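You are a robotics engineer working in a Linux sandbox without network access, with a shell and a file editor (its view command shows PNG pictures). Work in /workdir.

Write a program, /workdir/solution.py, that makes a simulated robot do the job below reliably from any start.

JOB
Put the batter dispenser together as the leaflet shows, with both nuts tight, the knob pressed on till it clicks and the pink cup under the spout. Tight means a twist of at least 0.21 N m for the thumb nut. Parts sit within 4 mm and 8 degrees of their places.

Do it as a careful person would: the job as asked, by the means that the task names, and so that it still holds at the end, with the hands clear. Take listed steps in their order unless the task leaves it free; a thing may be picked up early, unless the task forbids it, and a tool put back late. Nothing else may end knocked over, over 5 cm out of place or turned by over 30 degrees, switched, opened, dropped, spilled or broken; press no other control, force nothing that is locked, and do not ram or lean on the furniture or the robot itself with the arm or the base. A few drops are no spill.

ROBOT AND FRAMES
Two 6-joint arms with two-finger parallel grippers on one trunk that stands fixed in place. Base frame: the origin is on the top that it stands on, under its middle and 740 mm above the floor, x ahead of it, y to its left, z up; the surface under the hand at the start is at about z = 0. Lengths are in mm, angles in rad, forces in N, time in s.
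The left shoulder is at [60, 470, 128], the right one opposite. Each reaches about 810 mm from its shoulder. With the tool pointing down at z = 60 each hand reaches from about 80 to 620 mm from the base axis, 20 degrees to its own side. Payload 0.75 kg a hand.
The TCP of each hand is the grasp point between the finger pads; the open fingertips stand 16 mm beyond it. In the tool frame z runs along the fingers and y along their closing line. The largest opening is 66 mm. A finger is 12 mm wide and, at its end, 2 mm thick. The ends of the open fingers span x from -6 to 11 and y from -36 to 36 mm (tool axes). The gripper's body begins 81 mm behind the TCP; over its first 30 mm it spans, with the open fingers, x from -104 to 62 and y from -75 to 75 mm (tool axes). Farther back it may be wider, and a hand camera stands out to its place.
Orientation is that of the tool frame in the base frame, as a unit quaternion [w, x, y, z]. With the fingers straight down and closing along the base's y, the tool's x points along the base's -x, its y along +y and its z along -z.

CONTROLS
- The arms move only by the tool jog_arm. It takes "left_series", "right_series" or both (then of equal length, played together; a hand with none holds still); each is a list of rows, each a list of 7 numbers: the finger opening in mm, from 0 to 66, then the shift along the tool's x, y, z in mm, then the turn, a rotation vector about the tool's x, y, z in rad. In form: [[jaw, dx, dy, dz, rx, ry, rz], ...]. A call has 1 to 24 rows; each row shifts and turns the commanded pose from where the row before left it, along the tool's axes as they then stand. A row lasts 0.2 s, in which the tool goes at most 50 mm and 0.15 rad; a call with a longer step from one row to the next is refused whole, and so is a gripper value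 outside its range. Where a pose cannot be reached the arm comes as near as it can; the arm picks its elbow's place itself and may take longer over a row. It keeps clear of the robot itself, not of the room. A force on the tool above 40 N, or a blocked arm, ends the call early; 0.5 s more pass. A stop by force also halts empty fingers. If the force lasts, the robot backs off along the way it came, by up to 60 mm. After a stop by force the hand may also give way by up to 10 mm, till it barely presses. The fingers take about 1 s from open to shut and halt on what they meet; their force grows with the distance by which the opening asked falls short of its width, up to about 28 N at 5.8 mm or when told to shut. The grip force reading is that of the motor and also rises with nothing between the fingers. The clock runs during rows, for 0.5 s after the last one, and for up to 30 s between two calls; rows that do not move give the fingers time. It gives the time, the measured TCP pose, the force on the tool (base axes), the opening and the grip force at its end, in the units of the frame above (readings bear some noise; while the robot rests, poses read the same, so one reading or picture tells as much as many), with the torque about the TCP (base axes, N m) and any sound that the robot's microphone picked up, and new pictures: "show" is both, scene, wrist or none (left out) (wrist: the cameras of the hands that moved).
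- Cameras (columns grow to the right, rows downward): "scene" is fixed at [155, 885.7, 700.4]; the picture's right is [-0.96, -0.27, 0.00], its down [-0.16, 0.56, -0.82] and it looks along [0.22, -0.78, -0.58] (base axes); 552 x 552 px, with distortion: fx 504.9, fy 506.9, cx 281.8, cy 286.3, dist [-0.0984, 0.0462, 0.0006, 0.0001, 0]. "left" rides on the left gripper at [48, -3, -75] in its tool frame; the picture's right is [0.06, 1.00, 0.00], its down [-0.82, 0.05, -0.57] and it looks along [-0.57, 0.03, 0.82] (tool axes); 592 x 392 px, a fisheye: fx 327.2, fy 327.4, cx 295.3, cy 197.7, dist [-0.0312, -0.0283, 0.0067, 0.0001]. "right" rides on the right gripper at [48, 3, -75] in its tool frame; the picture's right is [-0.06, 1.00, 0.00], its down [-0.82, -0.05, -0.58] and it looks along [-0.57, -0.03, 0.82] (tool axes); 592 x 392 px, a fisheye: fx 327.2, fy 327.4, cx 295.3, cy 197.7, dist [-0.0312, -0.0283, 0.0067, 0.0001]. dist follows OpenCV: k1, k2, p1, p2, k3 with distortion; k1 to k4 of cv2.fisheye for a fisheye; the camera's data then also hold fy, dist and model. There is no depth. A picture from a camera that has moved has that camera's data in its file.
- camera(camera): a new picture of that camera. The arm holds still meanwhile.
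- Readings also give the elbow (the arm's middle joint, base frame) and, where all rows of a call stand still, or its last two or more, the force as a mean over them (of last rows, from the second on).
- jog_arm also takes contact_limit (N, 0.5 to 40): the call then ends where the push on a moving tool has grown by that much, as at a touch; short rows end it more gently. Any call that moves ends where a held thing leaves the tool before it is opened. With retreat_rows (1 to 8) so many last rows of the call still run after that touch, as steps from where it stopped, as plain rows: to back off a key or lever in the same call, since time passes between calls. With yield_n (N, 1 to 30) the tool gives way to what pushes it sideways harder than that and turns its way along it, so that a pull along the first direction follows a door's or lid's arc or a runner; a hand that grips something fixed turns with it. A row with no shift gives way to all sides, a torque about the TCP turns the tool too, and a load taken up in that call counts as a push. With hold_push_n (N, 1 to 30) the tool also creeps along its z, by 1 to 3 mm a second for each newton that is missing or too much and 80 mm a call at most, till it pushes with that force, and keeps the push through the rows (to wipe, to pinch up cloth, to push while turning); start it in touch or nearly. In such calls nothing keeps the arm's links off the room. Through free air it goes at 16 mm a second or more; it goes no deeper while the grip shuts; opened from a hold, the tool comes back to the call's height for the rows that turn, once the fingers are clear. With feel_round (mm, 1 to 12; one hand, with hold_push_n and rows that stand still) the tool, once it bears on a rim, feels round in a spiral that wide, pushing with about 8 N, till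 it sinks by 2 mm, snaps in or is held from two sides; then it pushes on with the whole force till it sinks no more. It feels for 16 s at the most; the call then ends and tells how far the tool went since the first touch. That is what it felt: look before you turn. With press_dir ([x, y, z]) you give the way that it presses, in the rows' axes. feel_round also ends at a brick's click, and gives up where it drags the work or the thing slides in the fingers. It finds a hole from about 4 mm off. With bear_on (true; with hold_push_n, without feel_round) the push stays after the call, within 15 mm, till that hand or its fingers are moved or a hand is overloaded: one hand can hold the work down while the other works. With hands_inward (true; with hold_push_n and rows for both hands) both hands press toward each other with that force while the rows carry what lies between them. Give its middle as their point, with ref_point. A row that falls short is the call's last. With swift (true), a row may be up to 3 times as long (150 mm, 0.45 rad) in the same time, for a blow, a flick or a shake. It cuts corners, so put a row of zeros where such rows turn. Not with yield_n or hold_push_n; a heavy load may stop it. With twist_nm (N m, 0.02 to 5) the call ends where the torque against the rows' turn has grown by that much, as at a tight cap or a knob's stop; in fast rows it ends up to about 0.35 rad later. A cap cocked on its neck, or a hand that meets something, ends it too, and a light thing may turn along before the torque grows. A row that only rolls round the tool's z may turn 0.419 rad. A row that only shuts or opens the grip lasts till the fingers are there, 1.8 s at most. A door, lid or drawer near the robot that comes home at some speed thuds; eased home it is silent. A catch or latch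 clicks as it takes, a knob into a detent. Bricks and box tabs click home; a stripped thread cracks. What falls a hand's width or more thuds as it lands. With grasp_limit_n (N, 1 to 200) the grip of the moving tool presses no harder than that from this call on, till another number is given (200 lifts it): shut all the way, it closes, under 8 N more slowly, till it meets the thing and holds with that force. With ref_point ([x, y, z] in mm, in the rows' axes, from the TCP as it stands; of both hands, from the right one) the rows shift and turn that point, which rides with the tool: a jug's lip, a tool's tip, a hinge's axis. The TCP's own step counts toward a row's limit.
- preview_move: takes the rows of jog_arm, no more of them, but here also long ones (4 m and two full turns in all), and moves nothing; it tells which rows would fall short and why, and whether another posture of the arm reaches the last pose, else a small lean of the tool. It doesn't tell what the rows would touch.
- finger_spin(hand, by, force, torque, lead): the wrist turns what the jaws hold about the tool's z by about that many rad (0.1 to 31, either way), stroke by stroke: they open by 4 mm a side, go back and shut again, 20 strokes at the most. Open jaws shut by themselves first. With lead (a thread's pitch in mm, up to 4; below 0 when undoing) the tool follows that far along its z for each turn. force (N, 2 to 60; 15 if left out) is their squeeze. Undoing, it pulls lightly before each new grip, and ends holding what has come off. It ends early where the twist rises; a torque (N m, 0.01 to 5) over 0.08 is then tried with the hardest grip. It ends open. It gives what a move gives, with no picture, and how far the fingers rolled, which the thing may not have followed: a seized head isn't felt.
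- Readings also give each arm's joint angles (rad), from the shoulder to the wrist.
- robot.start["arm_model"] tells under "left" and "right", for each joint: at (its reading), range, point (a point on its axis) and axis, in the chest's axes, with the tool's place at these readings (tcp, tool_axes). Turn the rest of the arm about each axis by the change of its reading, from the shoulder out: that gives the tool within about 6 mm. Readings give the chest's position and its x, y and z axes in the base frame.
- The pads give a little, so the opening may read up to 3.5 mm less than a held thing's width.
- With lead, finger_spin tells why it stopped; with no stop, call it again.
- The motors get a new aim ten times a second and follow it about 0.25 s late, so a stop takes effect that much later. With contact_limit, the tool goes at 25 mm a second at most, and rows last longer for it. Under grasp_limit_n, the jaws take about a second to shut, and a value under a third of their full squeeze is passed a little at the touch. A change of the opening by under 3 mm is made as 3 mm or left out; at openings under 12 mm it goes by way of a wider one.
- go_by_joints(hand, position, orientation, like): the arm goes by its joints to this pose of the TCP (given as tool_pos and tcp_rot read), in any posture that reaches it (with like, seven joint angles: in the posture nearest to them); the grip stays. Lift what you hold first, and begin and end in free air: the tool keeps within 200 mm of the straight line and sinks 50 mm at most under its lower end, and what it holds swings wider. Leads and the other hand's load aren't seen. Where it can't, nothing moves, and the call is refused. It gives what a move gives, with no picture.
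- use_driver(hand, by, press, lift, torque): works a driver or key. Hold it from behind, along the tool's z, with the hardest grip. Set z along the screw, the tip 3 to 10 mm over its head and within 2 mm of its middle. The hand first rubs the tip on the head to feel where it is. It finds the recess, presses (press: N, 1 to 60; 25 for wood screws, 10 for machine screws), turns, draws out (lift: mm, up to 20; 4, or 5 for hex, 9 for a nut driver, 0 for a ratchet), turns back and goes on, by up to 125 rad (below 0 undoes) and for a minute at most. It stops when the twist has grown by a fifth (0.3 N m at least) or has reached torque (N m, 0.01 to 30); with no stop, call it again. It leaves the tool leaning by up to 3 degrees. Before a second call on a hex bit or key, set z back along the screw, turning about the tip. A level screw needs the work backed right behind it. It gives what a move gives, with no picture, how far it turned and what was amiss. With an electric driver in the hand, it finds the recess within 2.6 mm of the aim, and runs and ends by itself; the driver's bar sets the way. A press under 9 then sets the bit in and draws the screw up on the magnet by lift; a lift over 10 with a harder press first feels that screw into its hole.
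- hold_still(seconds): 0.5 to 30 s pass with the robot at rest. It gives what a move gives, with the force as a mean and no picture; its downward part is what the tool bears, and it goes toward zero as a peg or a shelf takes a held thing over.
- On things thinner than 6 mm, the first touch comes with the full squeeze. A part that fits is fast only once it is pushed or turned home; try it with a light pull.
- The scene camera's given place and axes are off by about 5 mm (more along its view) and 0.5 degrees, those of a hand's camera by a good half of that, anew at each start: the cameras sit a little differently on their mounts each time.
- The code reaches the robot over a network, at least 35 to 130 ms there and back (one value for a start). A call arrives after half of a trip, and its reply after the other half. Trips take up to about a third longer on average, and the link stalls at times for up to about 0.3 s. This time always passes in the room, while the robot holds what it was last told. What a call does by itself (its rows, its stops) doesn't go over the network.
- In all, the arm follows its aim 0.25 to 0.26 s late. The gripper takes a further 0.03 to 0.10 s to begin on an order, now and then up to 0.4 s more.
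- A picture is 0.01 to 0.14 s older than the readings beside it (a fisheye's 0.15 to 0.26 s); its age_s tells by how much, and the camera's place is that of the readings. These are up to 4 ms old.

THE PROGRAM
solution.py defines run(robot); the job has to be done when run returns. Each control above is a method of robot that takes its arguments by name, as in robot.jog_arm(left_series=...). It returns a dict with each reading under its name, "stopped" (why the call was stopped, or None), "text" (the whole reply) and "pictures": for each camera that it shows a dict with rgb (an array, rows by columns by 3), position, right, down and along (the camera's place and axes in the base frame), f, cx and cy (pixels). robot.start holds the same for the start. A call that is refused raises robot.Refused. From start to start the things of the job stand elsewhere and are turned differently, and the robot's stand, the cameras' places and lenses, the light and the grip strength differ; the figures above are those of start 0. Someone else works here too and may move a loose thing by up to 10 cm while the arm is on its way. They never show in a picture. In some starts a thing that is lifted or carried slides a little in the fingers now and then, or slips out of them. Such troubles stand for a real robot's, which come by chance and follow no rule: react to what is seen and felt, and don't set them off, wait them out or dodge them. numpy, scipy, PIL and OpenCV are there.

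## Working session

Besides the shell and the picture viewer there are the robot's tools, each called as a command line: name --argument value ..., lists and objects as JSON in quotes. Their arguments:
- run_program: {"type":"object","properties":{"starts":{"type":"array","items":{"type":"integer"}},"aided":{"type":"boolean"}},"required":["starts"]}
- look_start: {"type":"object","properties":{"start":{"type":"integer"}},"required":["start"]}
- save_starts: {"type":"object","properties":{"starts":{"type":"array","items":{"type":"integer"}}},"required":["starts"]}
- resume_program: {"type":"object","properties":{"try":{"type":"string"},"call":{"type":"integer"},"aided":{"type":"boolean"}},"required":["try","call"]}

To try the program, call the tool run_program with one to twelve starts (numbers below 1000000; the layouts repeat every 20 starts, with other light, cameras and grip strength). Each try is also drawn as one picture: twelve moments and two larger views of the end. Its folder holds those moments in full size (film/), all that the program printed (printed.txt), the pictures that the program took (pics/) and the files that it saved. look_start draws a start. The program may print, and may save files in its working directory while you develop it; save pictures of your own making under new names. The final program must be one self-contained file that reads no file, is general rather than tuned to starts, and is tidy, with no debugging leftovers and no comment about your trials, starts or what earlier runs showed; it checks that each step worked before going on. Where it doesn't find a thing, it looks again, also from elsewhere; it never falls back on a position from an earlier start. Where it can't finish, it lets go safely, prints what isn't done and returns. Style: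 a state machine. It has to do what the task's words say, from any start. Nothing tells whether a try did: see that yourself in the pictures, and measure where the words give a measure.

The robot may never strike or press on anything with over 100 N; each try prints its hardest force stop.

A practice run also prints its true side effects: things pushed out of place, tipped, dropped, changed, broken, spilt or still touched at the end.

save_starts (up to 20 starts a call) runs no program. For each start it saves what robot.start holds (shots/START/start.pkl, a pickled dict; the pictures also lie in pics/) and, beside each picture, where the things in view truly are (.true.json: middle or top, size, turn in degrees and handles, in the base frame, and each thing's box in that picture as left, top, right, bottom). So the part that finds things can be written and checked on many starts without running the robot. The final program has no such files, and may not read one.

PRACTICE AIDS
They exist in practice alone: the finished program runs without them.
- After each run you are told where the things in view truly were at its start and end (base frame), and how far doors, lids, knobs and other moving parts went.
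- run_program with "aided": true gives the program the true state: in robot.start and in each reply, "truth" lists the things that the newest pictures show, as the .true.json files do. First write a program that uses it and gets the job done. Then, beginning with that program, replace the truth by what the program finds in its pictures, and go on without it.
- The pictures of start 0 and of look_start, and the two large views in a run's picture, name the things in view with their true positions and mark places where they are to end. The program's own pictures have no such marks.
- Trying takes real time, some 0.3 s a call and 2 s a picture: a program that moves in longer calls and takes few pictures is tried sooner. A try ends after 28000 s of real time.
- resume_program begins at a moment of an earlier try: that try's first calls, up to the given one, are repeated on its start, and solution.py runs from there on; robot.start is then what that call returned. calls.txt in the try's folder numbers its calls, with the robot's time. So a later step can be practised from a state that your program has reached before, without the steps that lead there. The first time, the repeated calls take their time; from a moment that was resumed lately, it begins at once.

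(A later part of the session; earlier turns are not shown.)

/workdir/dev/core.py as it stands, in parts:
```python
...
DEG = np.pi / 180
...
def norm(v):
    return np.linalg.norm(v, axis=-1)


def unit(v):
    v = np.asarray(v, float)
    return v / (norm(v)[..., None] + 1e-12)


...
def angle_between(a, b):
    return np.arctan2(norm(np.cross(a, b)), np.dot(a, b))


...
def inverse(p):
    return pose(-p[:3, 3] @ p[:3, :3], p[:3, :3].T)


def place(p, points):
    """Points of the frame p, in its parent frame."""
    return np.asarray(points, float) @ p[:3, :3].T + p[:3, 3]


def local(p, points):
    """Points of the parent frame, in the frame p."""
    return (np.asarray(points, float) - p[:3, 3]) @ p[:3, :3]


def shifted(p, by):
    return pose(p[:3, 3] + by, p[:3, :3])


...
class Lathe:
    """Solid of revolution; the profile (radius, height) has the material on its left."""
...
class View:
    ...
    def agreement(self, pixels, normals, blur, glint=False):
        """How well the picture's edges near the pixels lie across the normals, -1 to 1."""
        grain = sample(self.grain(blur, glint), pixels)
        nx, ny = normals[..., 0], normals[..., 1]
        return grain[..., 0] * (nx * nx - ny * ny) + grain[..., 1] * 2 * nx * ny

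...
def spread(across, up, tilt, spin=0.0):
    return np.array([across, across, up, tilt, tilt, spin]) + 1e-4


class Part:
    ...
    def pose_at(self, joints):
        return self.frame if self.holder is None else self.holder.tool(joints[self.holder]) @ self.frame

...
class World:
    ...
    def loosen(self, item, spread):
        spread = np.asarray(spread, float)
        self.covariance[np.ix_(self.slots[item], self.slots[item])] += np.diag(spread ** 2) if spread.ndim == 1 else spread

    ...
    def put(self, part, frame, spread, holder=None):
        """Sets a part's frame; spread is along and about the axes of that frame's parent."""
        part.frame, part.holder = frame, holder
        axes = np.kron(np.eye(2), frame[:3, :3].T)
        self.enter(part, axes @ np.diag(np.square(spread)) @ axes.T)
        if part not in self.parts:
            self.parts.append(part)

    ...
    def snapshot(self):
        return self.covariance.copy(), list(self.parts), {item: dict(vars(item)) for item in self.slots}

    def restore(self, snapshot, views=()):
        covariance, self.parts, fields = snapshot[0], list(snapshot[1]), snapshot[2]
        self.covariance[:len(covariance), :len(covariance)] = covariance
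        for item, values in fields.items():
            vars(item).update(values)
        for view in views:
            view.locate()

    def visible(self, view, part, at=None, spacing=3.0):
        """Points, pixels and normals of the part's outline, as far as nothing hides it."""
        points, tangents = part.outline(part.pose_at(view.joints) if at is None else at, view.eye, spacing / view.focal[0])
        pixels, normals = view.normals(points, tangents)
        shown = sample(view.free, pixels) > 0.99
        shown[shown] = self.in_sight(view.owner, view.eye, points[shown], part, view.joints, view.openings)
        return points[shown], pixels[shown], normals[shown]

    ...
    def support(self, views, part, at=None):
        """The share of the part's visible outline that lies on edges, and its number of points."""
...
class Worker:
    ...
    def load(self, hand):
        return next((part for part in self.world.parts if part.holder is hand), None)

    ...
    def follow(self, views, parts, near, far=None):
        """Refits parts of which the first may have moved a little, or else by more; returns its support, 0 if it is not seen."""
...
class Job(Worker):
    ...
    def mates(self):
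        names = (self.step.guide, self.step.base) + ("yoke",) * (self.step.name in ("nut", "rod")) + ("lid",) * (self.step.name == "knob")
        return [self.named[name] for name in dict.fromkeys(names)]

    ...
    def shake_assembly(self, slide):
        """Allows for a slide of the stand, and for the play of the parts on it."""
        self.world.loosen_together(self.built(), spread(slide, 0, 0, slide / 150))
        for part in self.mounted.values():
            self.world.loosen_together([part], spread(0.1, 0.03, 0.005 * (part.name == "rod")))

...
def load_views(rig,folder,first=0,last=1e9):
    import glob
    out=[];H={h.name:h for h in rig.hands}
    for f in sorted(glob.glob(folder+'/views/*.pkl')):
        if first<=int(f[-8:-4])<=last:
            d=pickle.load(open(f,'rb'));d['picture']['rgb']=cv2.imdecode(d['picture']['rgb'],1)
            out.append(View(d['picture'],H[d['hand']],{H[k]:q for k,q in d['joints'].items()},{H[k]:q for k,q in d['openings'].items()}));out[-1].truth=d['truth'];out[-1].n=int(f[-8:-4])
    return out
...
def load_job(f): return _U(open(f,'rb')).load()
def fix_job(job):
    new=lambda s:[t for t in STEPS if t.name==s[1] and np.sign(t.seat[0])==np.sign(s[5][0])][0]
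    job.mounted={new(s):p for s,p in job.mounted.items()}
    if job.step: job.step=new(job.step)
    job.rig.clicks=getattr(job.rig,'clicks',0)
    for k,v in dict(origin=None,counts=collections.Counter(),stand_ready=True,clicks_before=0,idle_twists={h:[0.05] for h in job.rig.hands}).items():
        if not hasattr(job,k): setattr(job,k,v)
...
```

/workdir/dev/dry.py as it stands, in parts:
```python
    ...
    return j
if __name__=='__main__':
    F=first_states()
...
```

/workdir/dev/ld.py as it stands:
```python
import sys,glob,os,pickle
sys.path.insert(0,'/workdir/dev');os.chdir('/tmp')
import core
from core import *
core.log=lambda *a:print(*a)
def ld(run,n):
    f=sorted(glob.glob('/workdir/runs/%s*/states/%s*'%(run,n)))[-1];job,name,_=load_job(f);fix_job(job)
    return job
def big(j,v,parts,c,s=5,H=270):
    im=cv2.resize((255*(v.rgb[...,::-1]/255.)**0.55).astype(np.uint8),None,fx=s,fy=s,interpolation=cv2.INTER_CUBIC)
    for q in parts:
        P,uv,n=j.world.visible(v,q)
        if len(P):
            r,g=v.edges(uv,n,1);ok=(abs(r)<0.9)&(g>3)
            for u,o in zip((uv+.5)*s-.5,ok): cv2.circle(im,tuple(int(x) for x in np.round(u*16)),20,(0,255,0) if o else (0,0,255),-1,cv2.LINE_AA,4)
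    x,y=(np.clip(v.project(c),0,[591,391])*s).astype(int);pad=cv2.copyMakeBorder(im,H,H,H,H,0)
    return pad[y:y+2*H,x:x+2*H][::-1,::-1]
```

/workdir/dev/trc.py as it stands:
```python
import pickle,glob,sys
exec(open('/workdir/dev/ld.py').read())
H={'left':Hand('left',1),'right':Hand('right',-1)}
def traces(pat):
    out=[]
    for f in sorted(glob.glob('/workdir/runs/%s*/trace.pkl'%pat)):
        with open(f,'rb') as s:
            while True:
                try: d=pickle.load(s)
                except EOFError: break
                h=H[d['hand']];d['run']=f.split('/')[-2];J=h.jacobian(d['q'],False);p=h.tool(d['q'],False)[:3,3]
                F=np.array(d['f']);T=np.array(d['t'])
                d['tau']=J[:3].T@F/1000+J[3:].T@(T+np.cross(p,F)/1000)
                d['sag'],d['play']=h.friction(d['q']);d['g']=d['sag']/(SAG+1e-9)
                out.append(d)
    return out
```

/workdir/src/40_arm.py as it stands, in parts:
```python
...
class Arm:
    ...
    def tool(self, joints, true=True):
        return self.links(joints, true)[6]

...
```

View /workdir/view/a.jpg

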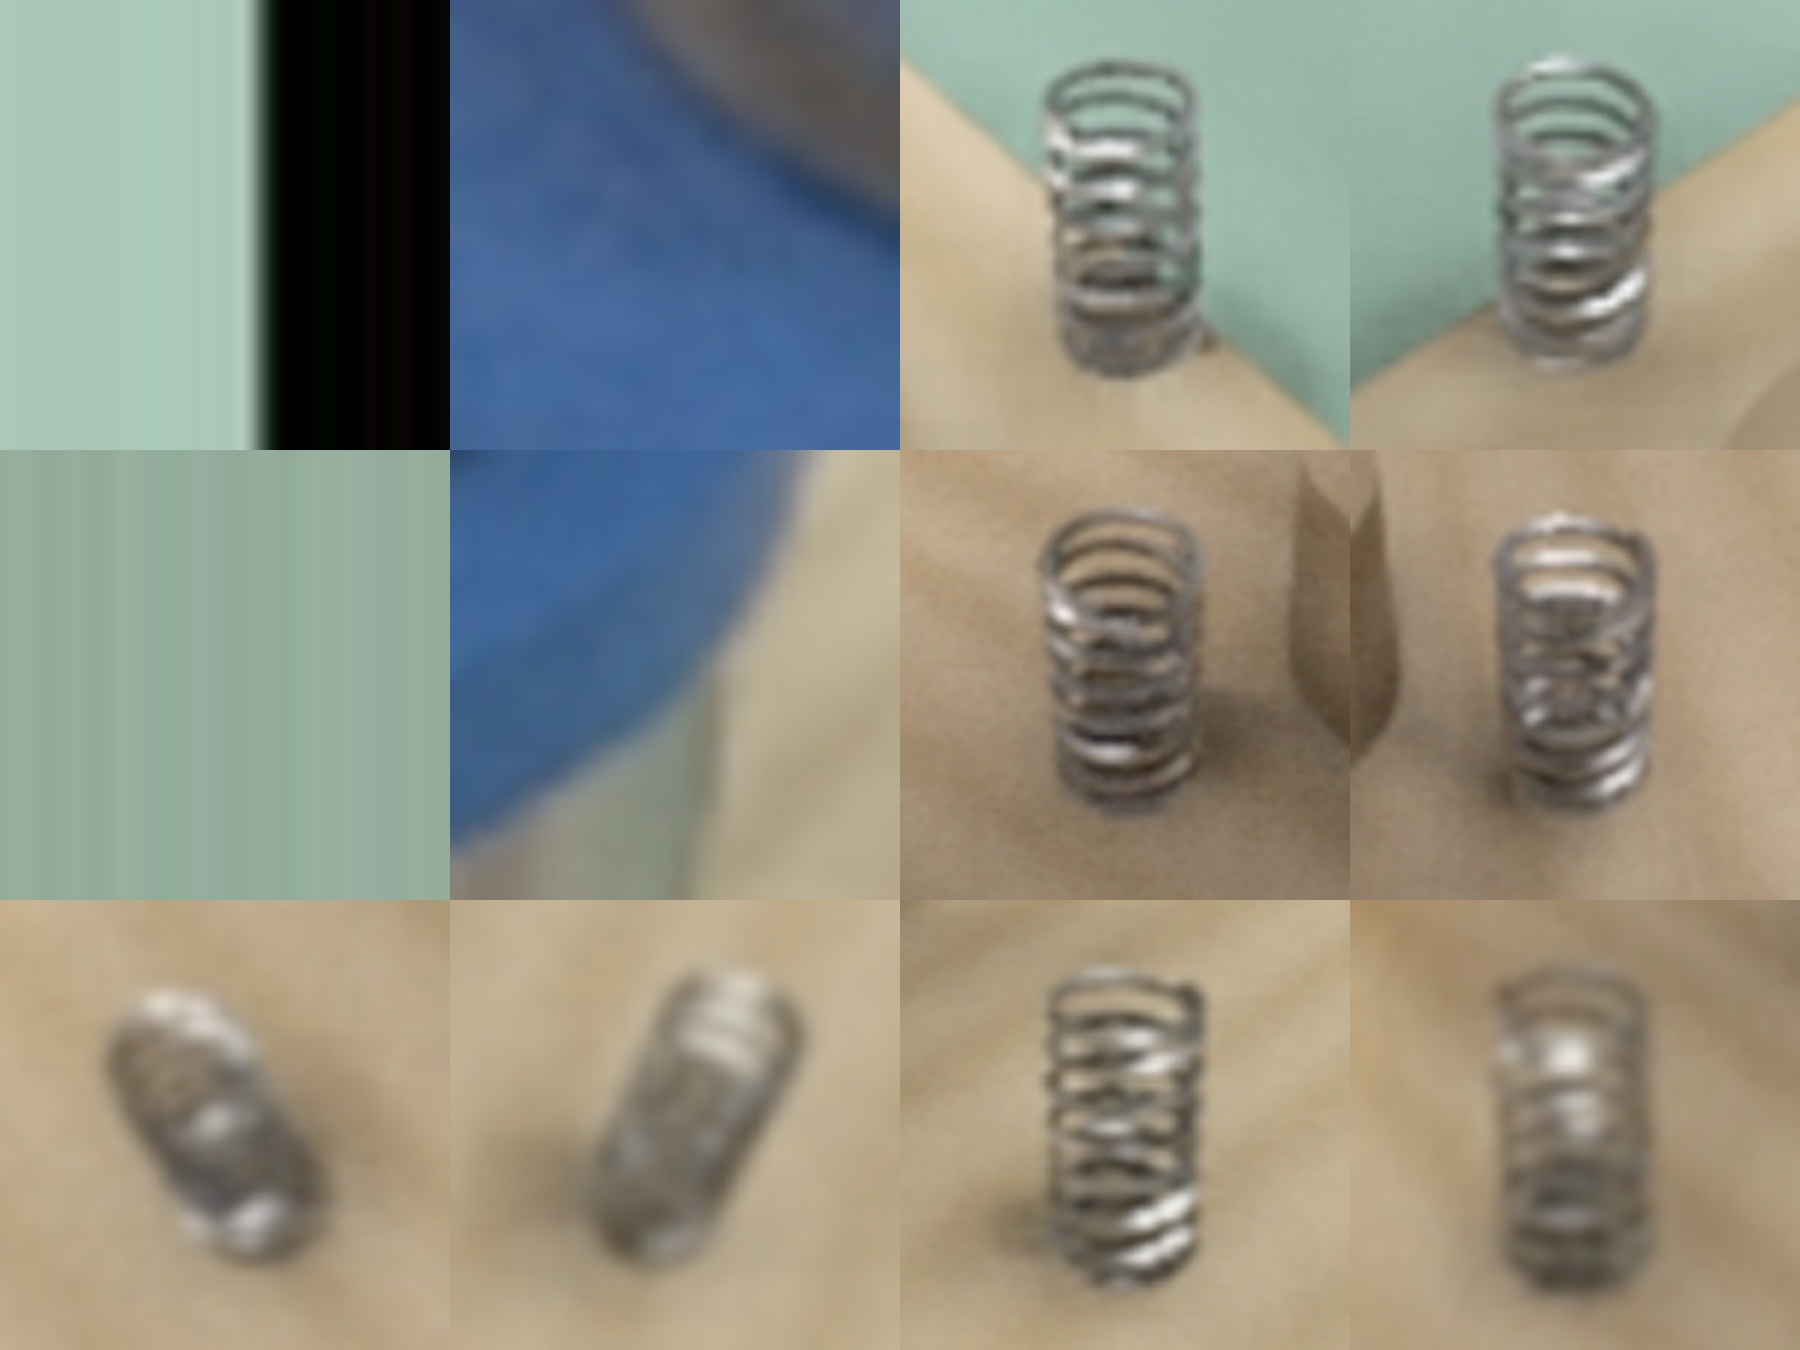

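```bash
cd /workdir; ls runs | tail -60 | tr '\n' ' '; cat dev/trc.py | head -20; cat > /tmp/sp.py <<'E'
exec(open('/workdir/dev/ld.py').read())
import glob
core.log=lambda *a:None
core.debug_views=lambda *a:None
def traces(run):
    out=[]
    with open('/workdir/runs/%s/trace.pkl'%run,'rb') as f:
        while True:
            try: out.append(pickle.load(f))
            except EOFError: return out
def case(run):
    st=sorted(glob.glob('/workdir/runs/%s/states/*.pkl'%run));out=[]
    for i,g in enumerate(st):
        if g.endswith('_pick.pkl'):
            j,name,n=load_job(g)
            if j.part.name=='spring' and j.rest is None and st[i+1].endswith('approach.pkl') and st[i+2].endswith('insert.pkl'):
                return g,n,int(os.path.basename(st[i+1])[:4]),int(os.path.basename(st[i+2])[:4])
def replay(run,near,far):
    c=case(run)
    if not c: return
    g,a,b,e=c;j,_,_=load_job(g);fix_job(j);part,hand=j.part,j.plan.hand;part.grip=j.plan.grip
    V=load_views(j.rig,'/workdir/runs/'+run,a+1,e)
    T=traces(run)
    for v in V[:2]:
        j.world.loosen(hand,hand.UNREST);j.follow([v],[part],spread(1,.3,.003,.005),spread(8,.5,.005,.05))
    q=[t for t in T if t['hand']==hand.name and t['load'] is None and V[1].n<t['n']<V[2].n][-1]['q']
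    frame=inverse(hand.tool(q))@part.frame
    j.world.put(part,shifted(frame,-Y*(frame@j.plan.hold)[1,3]),spread(.5,.5,.01,.01),hand)
    f0=part.frame
    s=[j.follow([V[2]],[part],near,far)];res=[]
    rest=V[3:]
    for k in range(0,len(rest)-1,2):
        vs=rest[k:k+2]
        for v in vs: j.world.loosen(v.owner,hand.UNREST)
        j.shake_assembly(.7)
        s.append(j.follow(vs,[part]+j.mates(),near,far))
        tr={t['name'].split()[-1]:t for v in vs for t in v.truth}
        if 'spring' in tr and 'rod' in tr:
            at=part.pose_at(vs[0].joints);rod=j.named['rod']
            est=place(at,part.middle)-place(rod.frame,rod.middle);true=np.array(tr['spring']['centre'])-tr['rod']['centre']
            side=hand.tool(vs[0].joints[hand])[:3,1];fw=np.cross(side,Z)
            d=est-true;res.append((d@fw,d@side,d[2]))
    print(run,'pitch %2.0f'%(angle_between(j.plan.hold[:3,2],-Z)/DEG),'sup',(np.array(s)*100).round(),'moved',local(f0,part.frame[:3,3]),'err',np.array(res).ravel(),flush=True)
    return res
if __name__=='__main__':
    runs=[os.path.basename(r) for p in ('034','035','036') for r in sorted(glob.glob('/workdir/runs/%s_*'%p))]
    mode=sys.argv[1]
    near,far=dict(old=(spread(1,1,.03,.01),spread(4,4,.15,.05)),tight=(spread(.2,.5,.005,.005),None),none=(spread(0,0,0),None))[mode]
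    core.SEEN=0.2 if mode!='old' else core.SEEN
    R=[r for run in runs for r in replay(run,near,far) or []]
    print(np.mean(R,0),np.std(R,0))
E
export OMP_NUM_THREADS=1; (python3 /tmp/sp.py old > /tmp/old.txt 2>&1 &  python3 /tmp/sp.py none > /tmp/none.txt 2>&1; wait); cat /tmp/old.txt /tmp/none.txt
```

```text
021_start34 022_start34 023_start34 024_start34 025_start43 025_start45 025_start55 026_start43 027_start50 027_start51 028_start50 028_start51 029_start50 029_start51 030_start50 031_start40 031_start41 031_start42 031_start44 031_start47 031_start48 031_start49 031_start53 032_start60 032_start61 032_start62 032_start67 032_start68 032_start69 032_start70 032_start71 032_start72 032_start73 032_start77 032_start79 033_start80 033_start81 033_start87 033_start88 033_start90 033_start92 033_start93 033_start99 034_start101 034_start102 034_start104 034_start108 034_start109 034_start112 034_start113 034_start119 035_start112 036_start121 036_start122 036_start127 036_start128 036_start129 036_start132 036_start133 036_start139 import pickle,glob,sys
exec(open('/workdir/dev/ld.py').read())
H={'left':Hand('left',1),'right':Hand('right',-1)}
def traces(pat):
    out=[]
    for f in sorted(glob.glob('/workdir/runs/%s*/trace.pkl'%pat)):
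        with open(f,'rb') as s:
            while True:
                try: d=pickle.load(s)
                except EOFError: break
                h=H[d['hand']];d['run']=f.split('/')[-2];J=h.jacobian(d['q'],False);p=h.tool(d['q'],False)[:3,3]
                F=np.array(d['f']);T=np.array(d['t'])
                d['tau']=J[:3].T@F/1000+J[3:].T@(T+np.cross(p,F)/1000)
                d['sag'],d['play']=h.friction(d['q']);d['g']=d['sag']/(SAG+1e-9)
                out.append(d)
    return out
034_start104 pitch 20 sup [72. 61. 60.] moved [-0.8 -0.5 -0.3] err [ 2.4  0.6 -2.1  1.6 -0.2 -1.9]
034_start119 pitch 30 sup [76. 59. 56.] moved [ 0.5  0.1 -0. ] err [ 2.4  0.7 -0.5  2.5  0.3  0.1]
036_start121 pitch 20 sup [90. 77. 65.] moved [ 0.4 -0.2  0.3] err [ 1.1 -0.2 -1.1  0.7  0.8 -1.7]
036_start122 pitch 30 sup [72. 58. 65.] moved [ 2.8  1.1 -1.6] err [ 3.7  1.3 -4.1  3.2  1.  -3.4]
036_start127 pitch 20 sup [52. 52. 50.] moved [ 0.2 -0.6  1.7] err [ 3.6  0.1 -2.7  0.9  0.9 -0.3]
036_start128 pitch 20 sup [78. 72. 71.] moved [0.5 0.2 0.7] err [ 0.8  0.5 -1.3  0.4  0.8 -1.2]
036_start129 pitch 20 sup [78. 66. 82.] moved [-0.5  0.1  0.7] err [ 0.5  0.  -1.1  0.6 -0.3 -0.6]
036_start132 pitch 20 sup [59. 59. 57.] moved [-0.2 -1.1  2.2] err [-0.4 -0.7  1.1 -0.3 -0.1  0.2]
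036_start133 pitch 20 sup [50. 58. 67.] moved [0.2 0.3 1. ] err [ 0.5 -0.  -0.8  0.1 -0.1 -0.6]
036_start139 pitch 30 sup [72. 60. 55.] moved [ 2.3  0.2 -1.6] err [ 4.2  1.2 -4.   4.2  1.2 -4. ]
[ 1.6  0.4 -1.5] [1.5 0.6 1.5]
034_start104 pitch 20 sup [66. 41. 54.] moved [ 0.  -0.1 -0.2] err [ 2.7  0.5 -1.7  2.2 -0.3 -1.7]
034_start119 pitch 30 sup [81. 57. 55.] moved [-0.   0.1  0.1] err [ 2.2  0.8 -0.5  2.2  0.5  0.1]
036_start121 pitch 20 sup [46. 56. 59.] moved [ 0.2 -0.   0.2] err [ 0.6 -0.1 -1.   0.7  0.6 -1.8]
036_start122 pitch 30 sup [41. 42. 46.] moved [-0.2  0.2 -0.2] err [ 0.7  0.8 -2.7  0.6  0.6 -2.2]
036_start127 pitch 20 sup [52. 40. 42.] moved [0.1 0.3 0.1] err [ 2.7 -0.2 -1.9  2.1  0.4 -1.8]
036_start128 pitch 20 sup [46. 73. 72.] moved [0.5 0.1 0.2] err [ 0.8  0.6 -1.5  0.7  0.9 -1.6]
036_start129 pitch 20 sup [80. 56. 66.] moved [0.1 0.3 0. ] err [ 0.9 -0.4 -1.4  1.6 -0.7 -1.4]
036_start132 pitch 20 sup [36. 29. 38.] moved [ 0.2 -0.1 -0.2] err [-1.3 -0.2 -1.5 -1.2  0.2 -2.4]
036_start133 pitch 20 sup [31. 42. 60.] moved [-0.1 -0.  -0.1] err [ 0.5 -0.1 -2.1 -0.  -0.1 -2. ]
036_start139 pitch 30 sup [49. 41. 44.] moved [ 0.   0.  -0.2] err [ 2.4  1.3 -3.1  1.9  1.2 -2.9]
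[ 1.1  0.3 -1.8] [1.1 0.5 0.7]
```

```bash
cd /workdir; python3 - <<'E'
s=open('/tmp/sp.py').read()
s=s.replace("part.grip=j.plan.grip\n","part.grip=j.plan.grip\n    r,z0,z1=MODEL;part.solids=[Lathe([(0,z0),(r,z0),(r,z1),(0,z1)],opaque=OPQ)]\n")
s=s.replace("mode=sys.argv[1]","mode=sys.argv[1];MODEL=eval(sys.argv[2]);OPQ=len(sys.argv)>3")
s=s.replace("('034','035','036')","('030','031','032','033','034','036')")
s=s.replace("    c=case(run)\n","    if not os.path.exists('/workdir/runs/%s/trace.pkl'%run): return\n    c=case(run)\n")
open('/tmp/sp.py','w').write(s)
E
export OMP_NUM_THREADS=1; time (python3 /tmp/sp.py tight 7.3,1.9,26.1 > /tmp/old.txt 2>&1 &  python3 /tmp/sp.py tight 7.15,1.9,26.1 > /tmp/none.txt 2>&1; wait); cat /tmp/old.txt /tmp/none.txt
```

```text
031_start41 pitch 180 sup [58. 65. 56.] moved [-0.3 -0.1 -0.4] err [ 2.9  1.  -2.   2.5  0.3 -1.9]
031_start47 pitch 180 sup [83. 53. 56.] moved [-0.  -0.3 -0. ] err [ 2.4  0.3 -1.9  2.1  0.2 -1.6]
031_start49 pitch 180 sup [84. 72. 80.] moved [-0.  -0.   0.5] err [ 0.5  0.1 -1.3 -0.1 -0.3 -1.2]
032_start67 pitch 20 sup [64. 58. 53.] moved [-0.5  0.1 -0.1] err [-0.  -0.2 -1.6  0.7  0.4 -1.8]
033_start80 pitch 30 sup [59. 55. 60.] moved [-0.1 -0.   0.4] err [ 0.8  0.8 -2.  -0.   0.7 -1.9]
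033_start87 pitch 20 sup [77. 71. 77.] moved [-0.3  0.2 -0.2] err [ 0.7  0.8 -2.2  0.9  0.8 -2.4]
033_start90 pitch 40 sup [49. 60. 54.] moved [ 0.  -0.  -0.1] err [-0.2  0.2 -1.1  0.2 -0.  -0.5]
034_start104 pitch 20 sup [72. 60. 64.] moved [-0.2 -0.4 -0. ] err [ 2.   0.4 -1.5  1.5 -0.5 -1.4]
034_start119 pitch 30 sup [57. 49. 57.] moved [ 0.1  0.1 -0. ] err [ 2.2  0.8 -0.8  2.3  0.5 -0.1]
036_start121 pitch 20 sup [77. 62. 54.] moved [-0.4  0.1 -0.1] err [ 2.1  0.1 -1.1  2.1  0.8 -1.8]
036_start122 pitch 30 sup [62. 57. 53.] moved [-0.   0.  -0.1] err [ 2.7  0.4 -2.4  2.7  0.3 -2. ]
036_start127 pitch 20 sup [50. 53. 55.] moved [-0.  0.  0.] err [ 1.3  0.  -1.8  0.7  0.7 -2. ]
036_start128 pitch 20 sup [36. 44. 45.] moved [-0.1  0.1 -0.5] err [-1.7  0.8 -2.2 -1.7  1.1 -2.6]
036_start129 pitch 20 sup [71. 64. 60.] moved [0.3 0.3 0. ] err [ 1.1 -0.5 -1.3  1.7 -0.9 -1.4]
036_start132 pitch 20 sup [34. 52. 53.] moved [ 0.  -0.4  0.2] err [-1.6 -0.1 -0.9 -1.3  0.3 -2. ]
036_start133 pitch 20 sup [58. 68. 77.] moved [0.1 0.2 0.2] err [ 0.2  0.  -1.6 -0.2  0.  -1.5]
036_start139 pitch 30 sup [61. 50. 47.] moved [ 0.3 -0.   0.7] err [ 2.5  1.2 -1.9  1.9  1.1 -1.6]
[ 1.   0.3 -1.6] [1.3 0.5 0.5]
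031_start41 pitch 180 sup [77. 63. 62.] moved [-0.3 -0.1 -0.3] err [ 2.8  1.  -1.9  2.3  0.3 -1.9]
031_start47 pitch 180 sup [52. 65. 75.] moved [-0.3  0.  -0.3] err [ 0.4  0.7 -2.1  0.1  0.7 -1.8]
031_start49 pitch 180 sup [79. 74. 78.] moved [-0.1 -0.1  0.7] err [ 0.3  0.1 -1.  -0.2 -0.4 -0.9]
032_start67 pitch 20 sup [44. 55. 55.] moved [ 0.   0.2 -0.1] err [-0.7 -0.9 -1.8  0.1 -0.4 -2. ]
033_start80 pitch 30 sup [63. 59. 64.] moved [-0.1  0.   0.4] err [ 0.5  0.8 -1.8 -0.4  0.8 -1.9]
033_start87 pitch 20 sup [53. 54. 62.] moved [-0.1 -0.3 -0.1] err [ 1.7  0.4 -2.5  1.8  0.3 -2.6]
033_start90 pitch 40 sup [48. 61. 53.] moved [ 0.  -0.1 -0.1] err [-0.2  0.1 -1.1  0.1  0.  -0.5]
034_start104 pitch 20 sup [69. 55. 55.] moved [ 0.   0.4 -0.6] err [ 4.3  0.9 -2.1  4.1  0.1 -2.2]
034_start119 pitch 30 sup [53. 47. 64.] moved [-0.2  0.2  0.3] err [ 1.2  0.9 -0.2  0.9  0.8  0.8]
036_start121 pitch 20 sup [49. 71. 58.] moved [-0.1 -0.1  0.3] err [-0.2 -0.3 -0.4 -0.1  0.3 -1.3]
036_start122 pitch 30 sup [52. 44. 48.] moved [-0.2  0.1  0.8] err [ 0.4  0.6 -1.4  0.3  0.4 -0.7]
036_start127 pitch 20 sup [42. 57. 52.] moved [0.1 0.1 0. ] err [ 1.2 -0.1 -2.1  0.6  0.4 -2.1]
036_start128 pitch 20 sup [76. 70. 63.] moved [0.4 0.2 0.3] err [-0.5  0.9 -1.6 -0.5  1.1 -1.8]
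036_start129 pitch 20 sup [77. 66. 71.] moved [0.1 0.1 0.2] err [ 0.6 -0.4 -1.1  1.2 -0.8 -1.1]
036_start132 pitch 20 sup [26. 52. 60.] moved [ 0.  -0.4  0.1] err [-1.6 -0.2 -0.9 -1.4  0.3 -2. ]
036_start133 pitch 20 sup [55. 72. 75.] moved [0.  0.  0.2] err [ 0.3 -0.1 -1.6 -0.1 -0.  -1.6]
036_start139 pitch 30 sup [64. 48. 54.] moved [0.1 0.2 0.1] err [ 0.9  1.4 -2.6  0.3  1.4 -2.2]
[ 0.6  0.3 -1.5] [1.3 0.6 0.7]
real	0m13.374s
user	0m25.546s
sys	0m0.595s
```

```bash
cd /workdir; cat > /tmp/hx.py <<'E'
exec(open('/tmp/sp.py').read().split("if __name__")[0])
class Coil:
    def __init__(s,radius,wire,low,high,turns,phase=0.,sense=1): s.radius,s.wire,s.low,s.high,s.turns,s.phase,s.sense=radius,wire,low,high,turns,phase,sense
    def line(s,step):
        t=np.linspace(0,1,int(2*np.pi*s.radius*s.turns/step));a=s.phase+s.sense*2*np.pi*s.turns*t
        p=np.c_[s.radius*np.cos(a),s.radius*np.sin(a),s.low+(s.high-s.low)*t]
        return p,unit(np.gradient(p,axis=0))
    def outline(s,eye,step):
        p,t=s.line(1.5*step);o=s.wire*unit(np.cross(t,eye-p))
        return np.vstack([p+o,p-o]),np.vstack([t,t])
    def hides(s,points,eye):
        k=s.line(0.8)[0]-eye;way,far=unit(points-eye),norm(points-eye);al=way@k.T
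        return ((norm(k)**2-al**2<(s.wire+MARG)**2)&(abs(al-far[:,None])>3)&((al<far[:,None])|BOTH)).any(1)
MARG=0.15;BOTH=False
if __name__=='__main__':
  ims=[]
  for run in ('036_start122','036_start139','036_start121','036_start128'):
    g,a,b,e=case(run);j,_,_=load_job(g);fix_job(j);part,hand=j.part,j.plan.hand
    V=load_views(j.rig,'/workdir/runs/'+run,a+1,e)
    for v in V[:2]:
        j.world.loosen(hand,hand.UNREST);j.follow([v],[part],spread(1,.3,.003,.005),spread(8,.5,.005,.05))
    v=V[1];res=[]
    for sense in (1,-1):
      for N in (6,6.5,7,7.5,8):
        best=(-1,)
        for ph in np.arange(12)*np.pi/6:
            part.solids=[Coil(6.7,.65,.65,27.35,N,ph,sense)]
            P,uv,n=j.world.visible(v,part)
            st=np.arange(-10,10.1,.5);sh=np.stack(np.meshgrid(st,st),-1).reshape(-1,2)
            m=v.agreement(uv+sh[:,None],n,0.5).mean(1)
            if m.max()>best[0]: best=(m.max(),ph,sh[m.argmax()])
        res.append((sense,N,)+best)
    yaw=[t['yaw'] for t in v.truth if 'spring' in t['name']]
    print(run,yaw,'frame yaw',np.arctan2(part.frame[1,0],part.frame[0,0])/DEG,' '.join('%d,%.1f:%.2f@%d'%(r[0],r[1],r[2],r[3]/DEG) for r in res))
    c=place(part.frame,part.middle);part.solids=[]
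    ims.append(big(j,v,[],c,8,450))
  cv2.imwrite('/workdir/view/a.jpg',np.vstack([np.hstack(ims[:2]),np.hstack(ims[2:])]))
E
OMP_NUM_THREADS=1 python3 /tmp/hx.py
```

```text
036_start122 [20.0] frame yaw -5.651226822679242e-06 1,6.0:0.48@180 1,6.5:0.47@239 1,7.0:0.46@180 1,7.5:0.48@0 1,8.0:0.48@150 -1,6.0:0.47@300 -1,6.5:0.44@90 -1,7.0:0.46@270 -1,7.5:0.46@119 -1,8.0:0.49@300
036_start139 [21.0] frame yaw -2.225917483658063e-06 1,6.0:0.48@300 1,6.5:0.45@119 1,7.0:0.45@119 1,7.5:0.45@300 1,8.0:0.46@330 -1,6.0:0.44@300 -1,6.5:0.43@210 -1,7.0:0.43@29 -1,7.5:0.45@239 -1,8.0:0.46@270
036_start121 [50.0] frame yaw 5.326972203777988e-05 1,6.0:0.56@90 1,6.5:0.56@29 1,7.0:0.56@119 1,7.5:0.57@0 1,8.0:0.57@119 -1,6.0:0.54@300 -1,6.5:0.54@90 -1,7.0:0.55@300 -1,7.5:0.56@119 -1,8.0:0.59@300
036_start128 [-50.0] frame yaw -2.820449487664671e-05 1,6.0:0.56@119 1,6.5:0.57@270 1,7.0:0.58@90 1,7.5:0.58@119 1,8.0:0.60@90 -1,6.0:0.56@210 -1,6.5:0.56@210 -1,7.0:0.58@300 -1,7.5:0.58@90 -1,8.0:0.61@270
```

View /workdir/view/a.jpg

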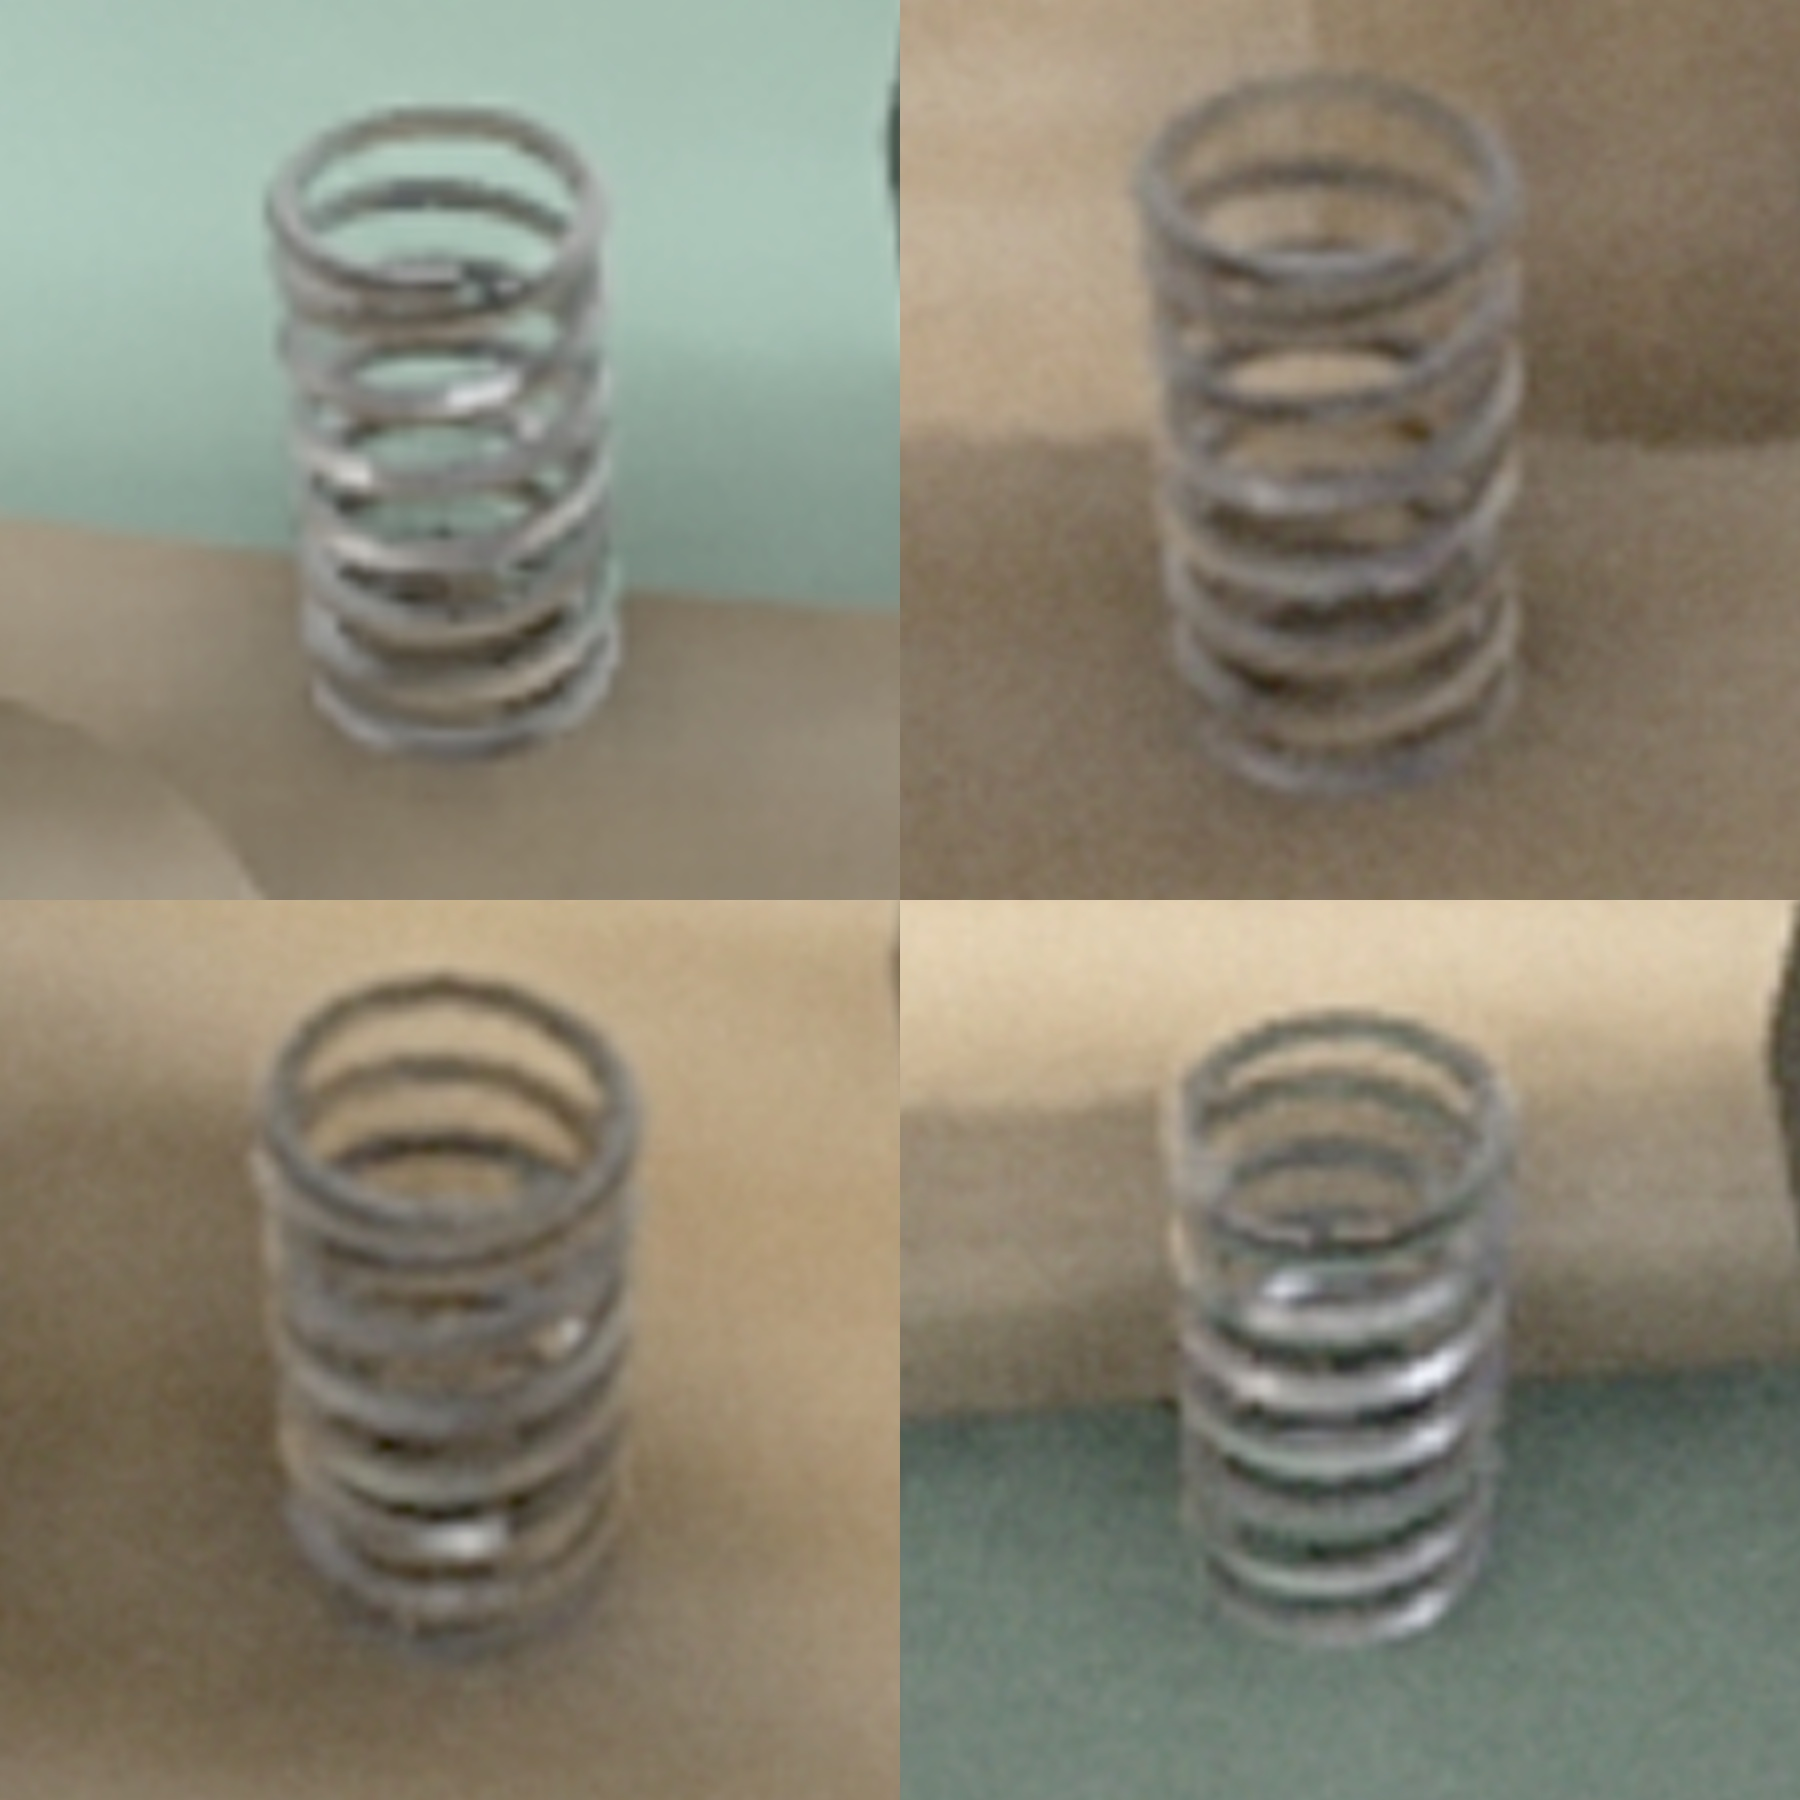

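```bash
cd /workdir; python3 - <<'E'
s=open('/tmp/sp.py').read()
s=s.replace("r,z0,z1=MODEL;part.solids=[Lathe([(0,z0),(r,z0),(r,z1),(0,z1)],opaque=OPQ)]","part.solids=model(*MODEL)")
s=s.replace("def replay(","""def ring(radius,wire,height):
    a=np.arange(9)*np.pi/4
    return Lathe(np.c_[radius+wire*np.cos(a),height+wire*np.sin(a)],soft=range(9))
def model(R,w,z0,z1,r): return [ring(R,w,z0),ring(R,w,z1),Lathe([(r,z0+.5),(r,z1-1.5)])]
def replay(""")
open('/tmp/sp.py','w').write(s)
E
cat > /tmp/cal.py <<'E'
exec(open('/tmp/sp.py').read().split("if __name__")[0])
runs=[os.path.basename(r) for p in ('031','032','033','034','036') for r in sorted(glob.glob('/workdir/runs/%s_*'%p))]
C=[]
for run in runs:
    c=os.path.exists('/workdir/runs/%s/trace.pkl'%run) and case(run)
    if c:
        g,a,b,e=c;j,_,_=load_job(g);fix_job(j);V=load_views(j.rig,'/workdir/runs/'+run,a-7,e)
        C.append((run,j,[v for v in V if v.n<=a][-2:],[v for v in V if v.n>a][:2]))
def ev(M,show=False):
    S=[];ims=[]
    for run,j,A,B in C:
        saved=j.world.snapshot();part=j.part;part.solids=model(*M)
        j.world.loosen(part,spread(1,.3,.003));j.world.fit(A,[part,j.board],searches=(3,));s=[j.world.support(A,part)[0]]
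        for v in B:
            j.world.loosen(v.owner,v.owner.UNREST);s.append(j.follow([v],[part],spread(1,.3,.003,.005),spread(8,.5,.005,.05)))
        if show: ims.append(big(j,B[1],[part],place(part.frame,part.middle),4,200))
        S.append(s);j.world.restore(saved,A+B)
    print(np.array(M)*100,np.mean(S,0)*1000,flush=True)
    if show: cv2.imwrite('/workdir/view/a.jpg',np.vstack([np.hstack(ims[i:i+4]) for i in (0,4,8,12)]))
if __name__=='__main__':
  base=[6.7,.65,.65,27.35,7.3];ev(base,True)
  for i,ds in enumerate([(-.2,.2),(-.15,.15),(-.5,.5),(-.5,.5),(-.2,.2)]):
    for d in ds:
        M=list(base);M[i]+=d;ev(M)
E
OMP_NUM_THREADS=1 python3 /tmp/cal.py
```

```text
[ 670.   65.   65. 2735.  730.] [737.  667.1 634.6]
[ 650.   65.   65. 2735.  730.] [731.1 657.7 624.6]
[ 690.   65.   65. 2735.  730.] [714.3 646.1 638.3]
[ 670.   50.   65. 2735.  730.] [713.5 654.9 634.2]
[ 670.   80.   65. 2735.  730.] [732.1 652.3 627.9]
[ 670.   65.   15. 2735.  730.] [720.9 673.4 649.3]
[ 670.   65.  115. 2735.  730.] [737.4 675.6 635.9]
[ 670.   65.   65. 2685.  730.] [721.3 661.7 631.8]
[ 670.   65.   65. 2785.  730.] [725.8 664.3 612.6]
[ 670.   65.   65. 2735.  710.] [721.6 635.9 612.4]
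[ 670.   65.   65. 2735.  750.] [720.7 680.8 635.4]
```

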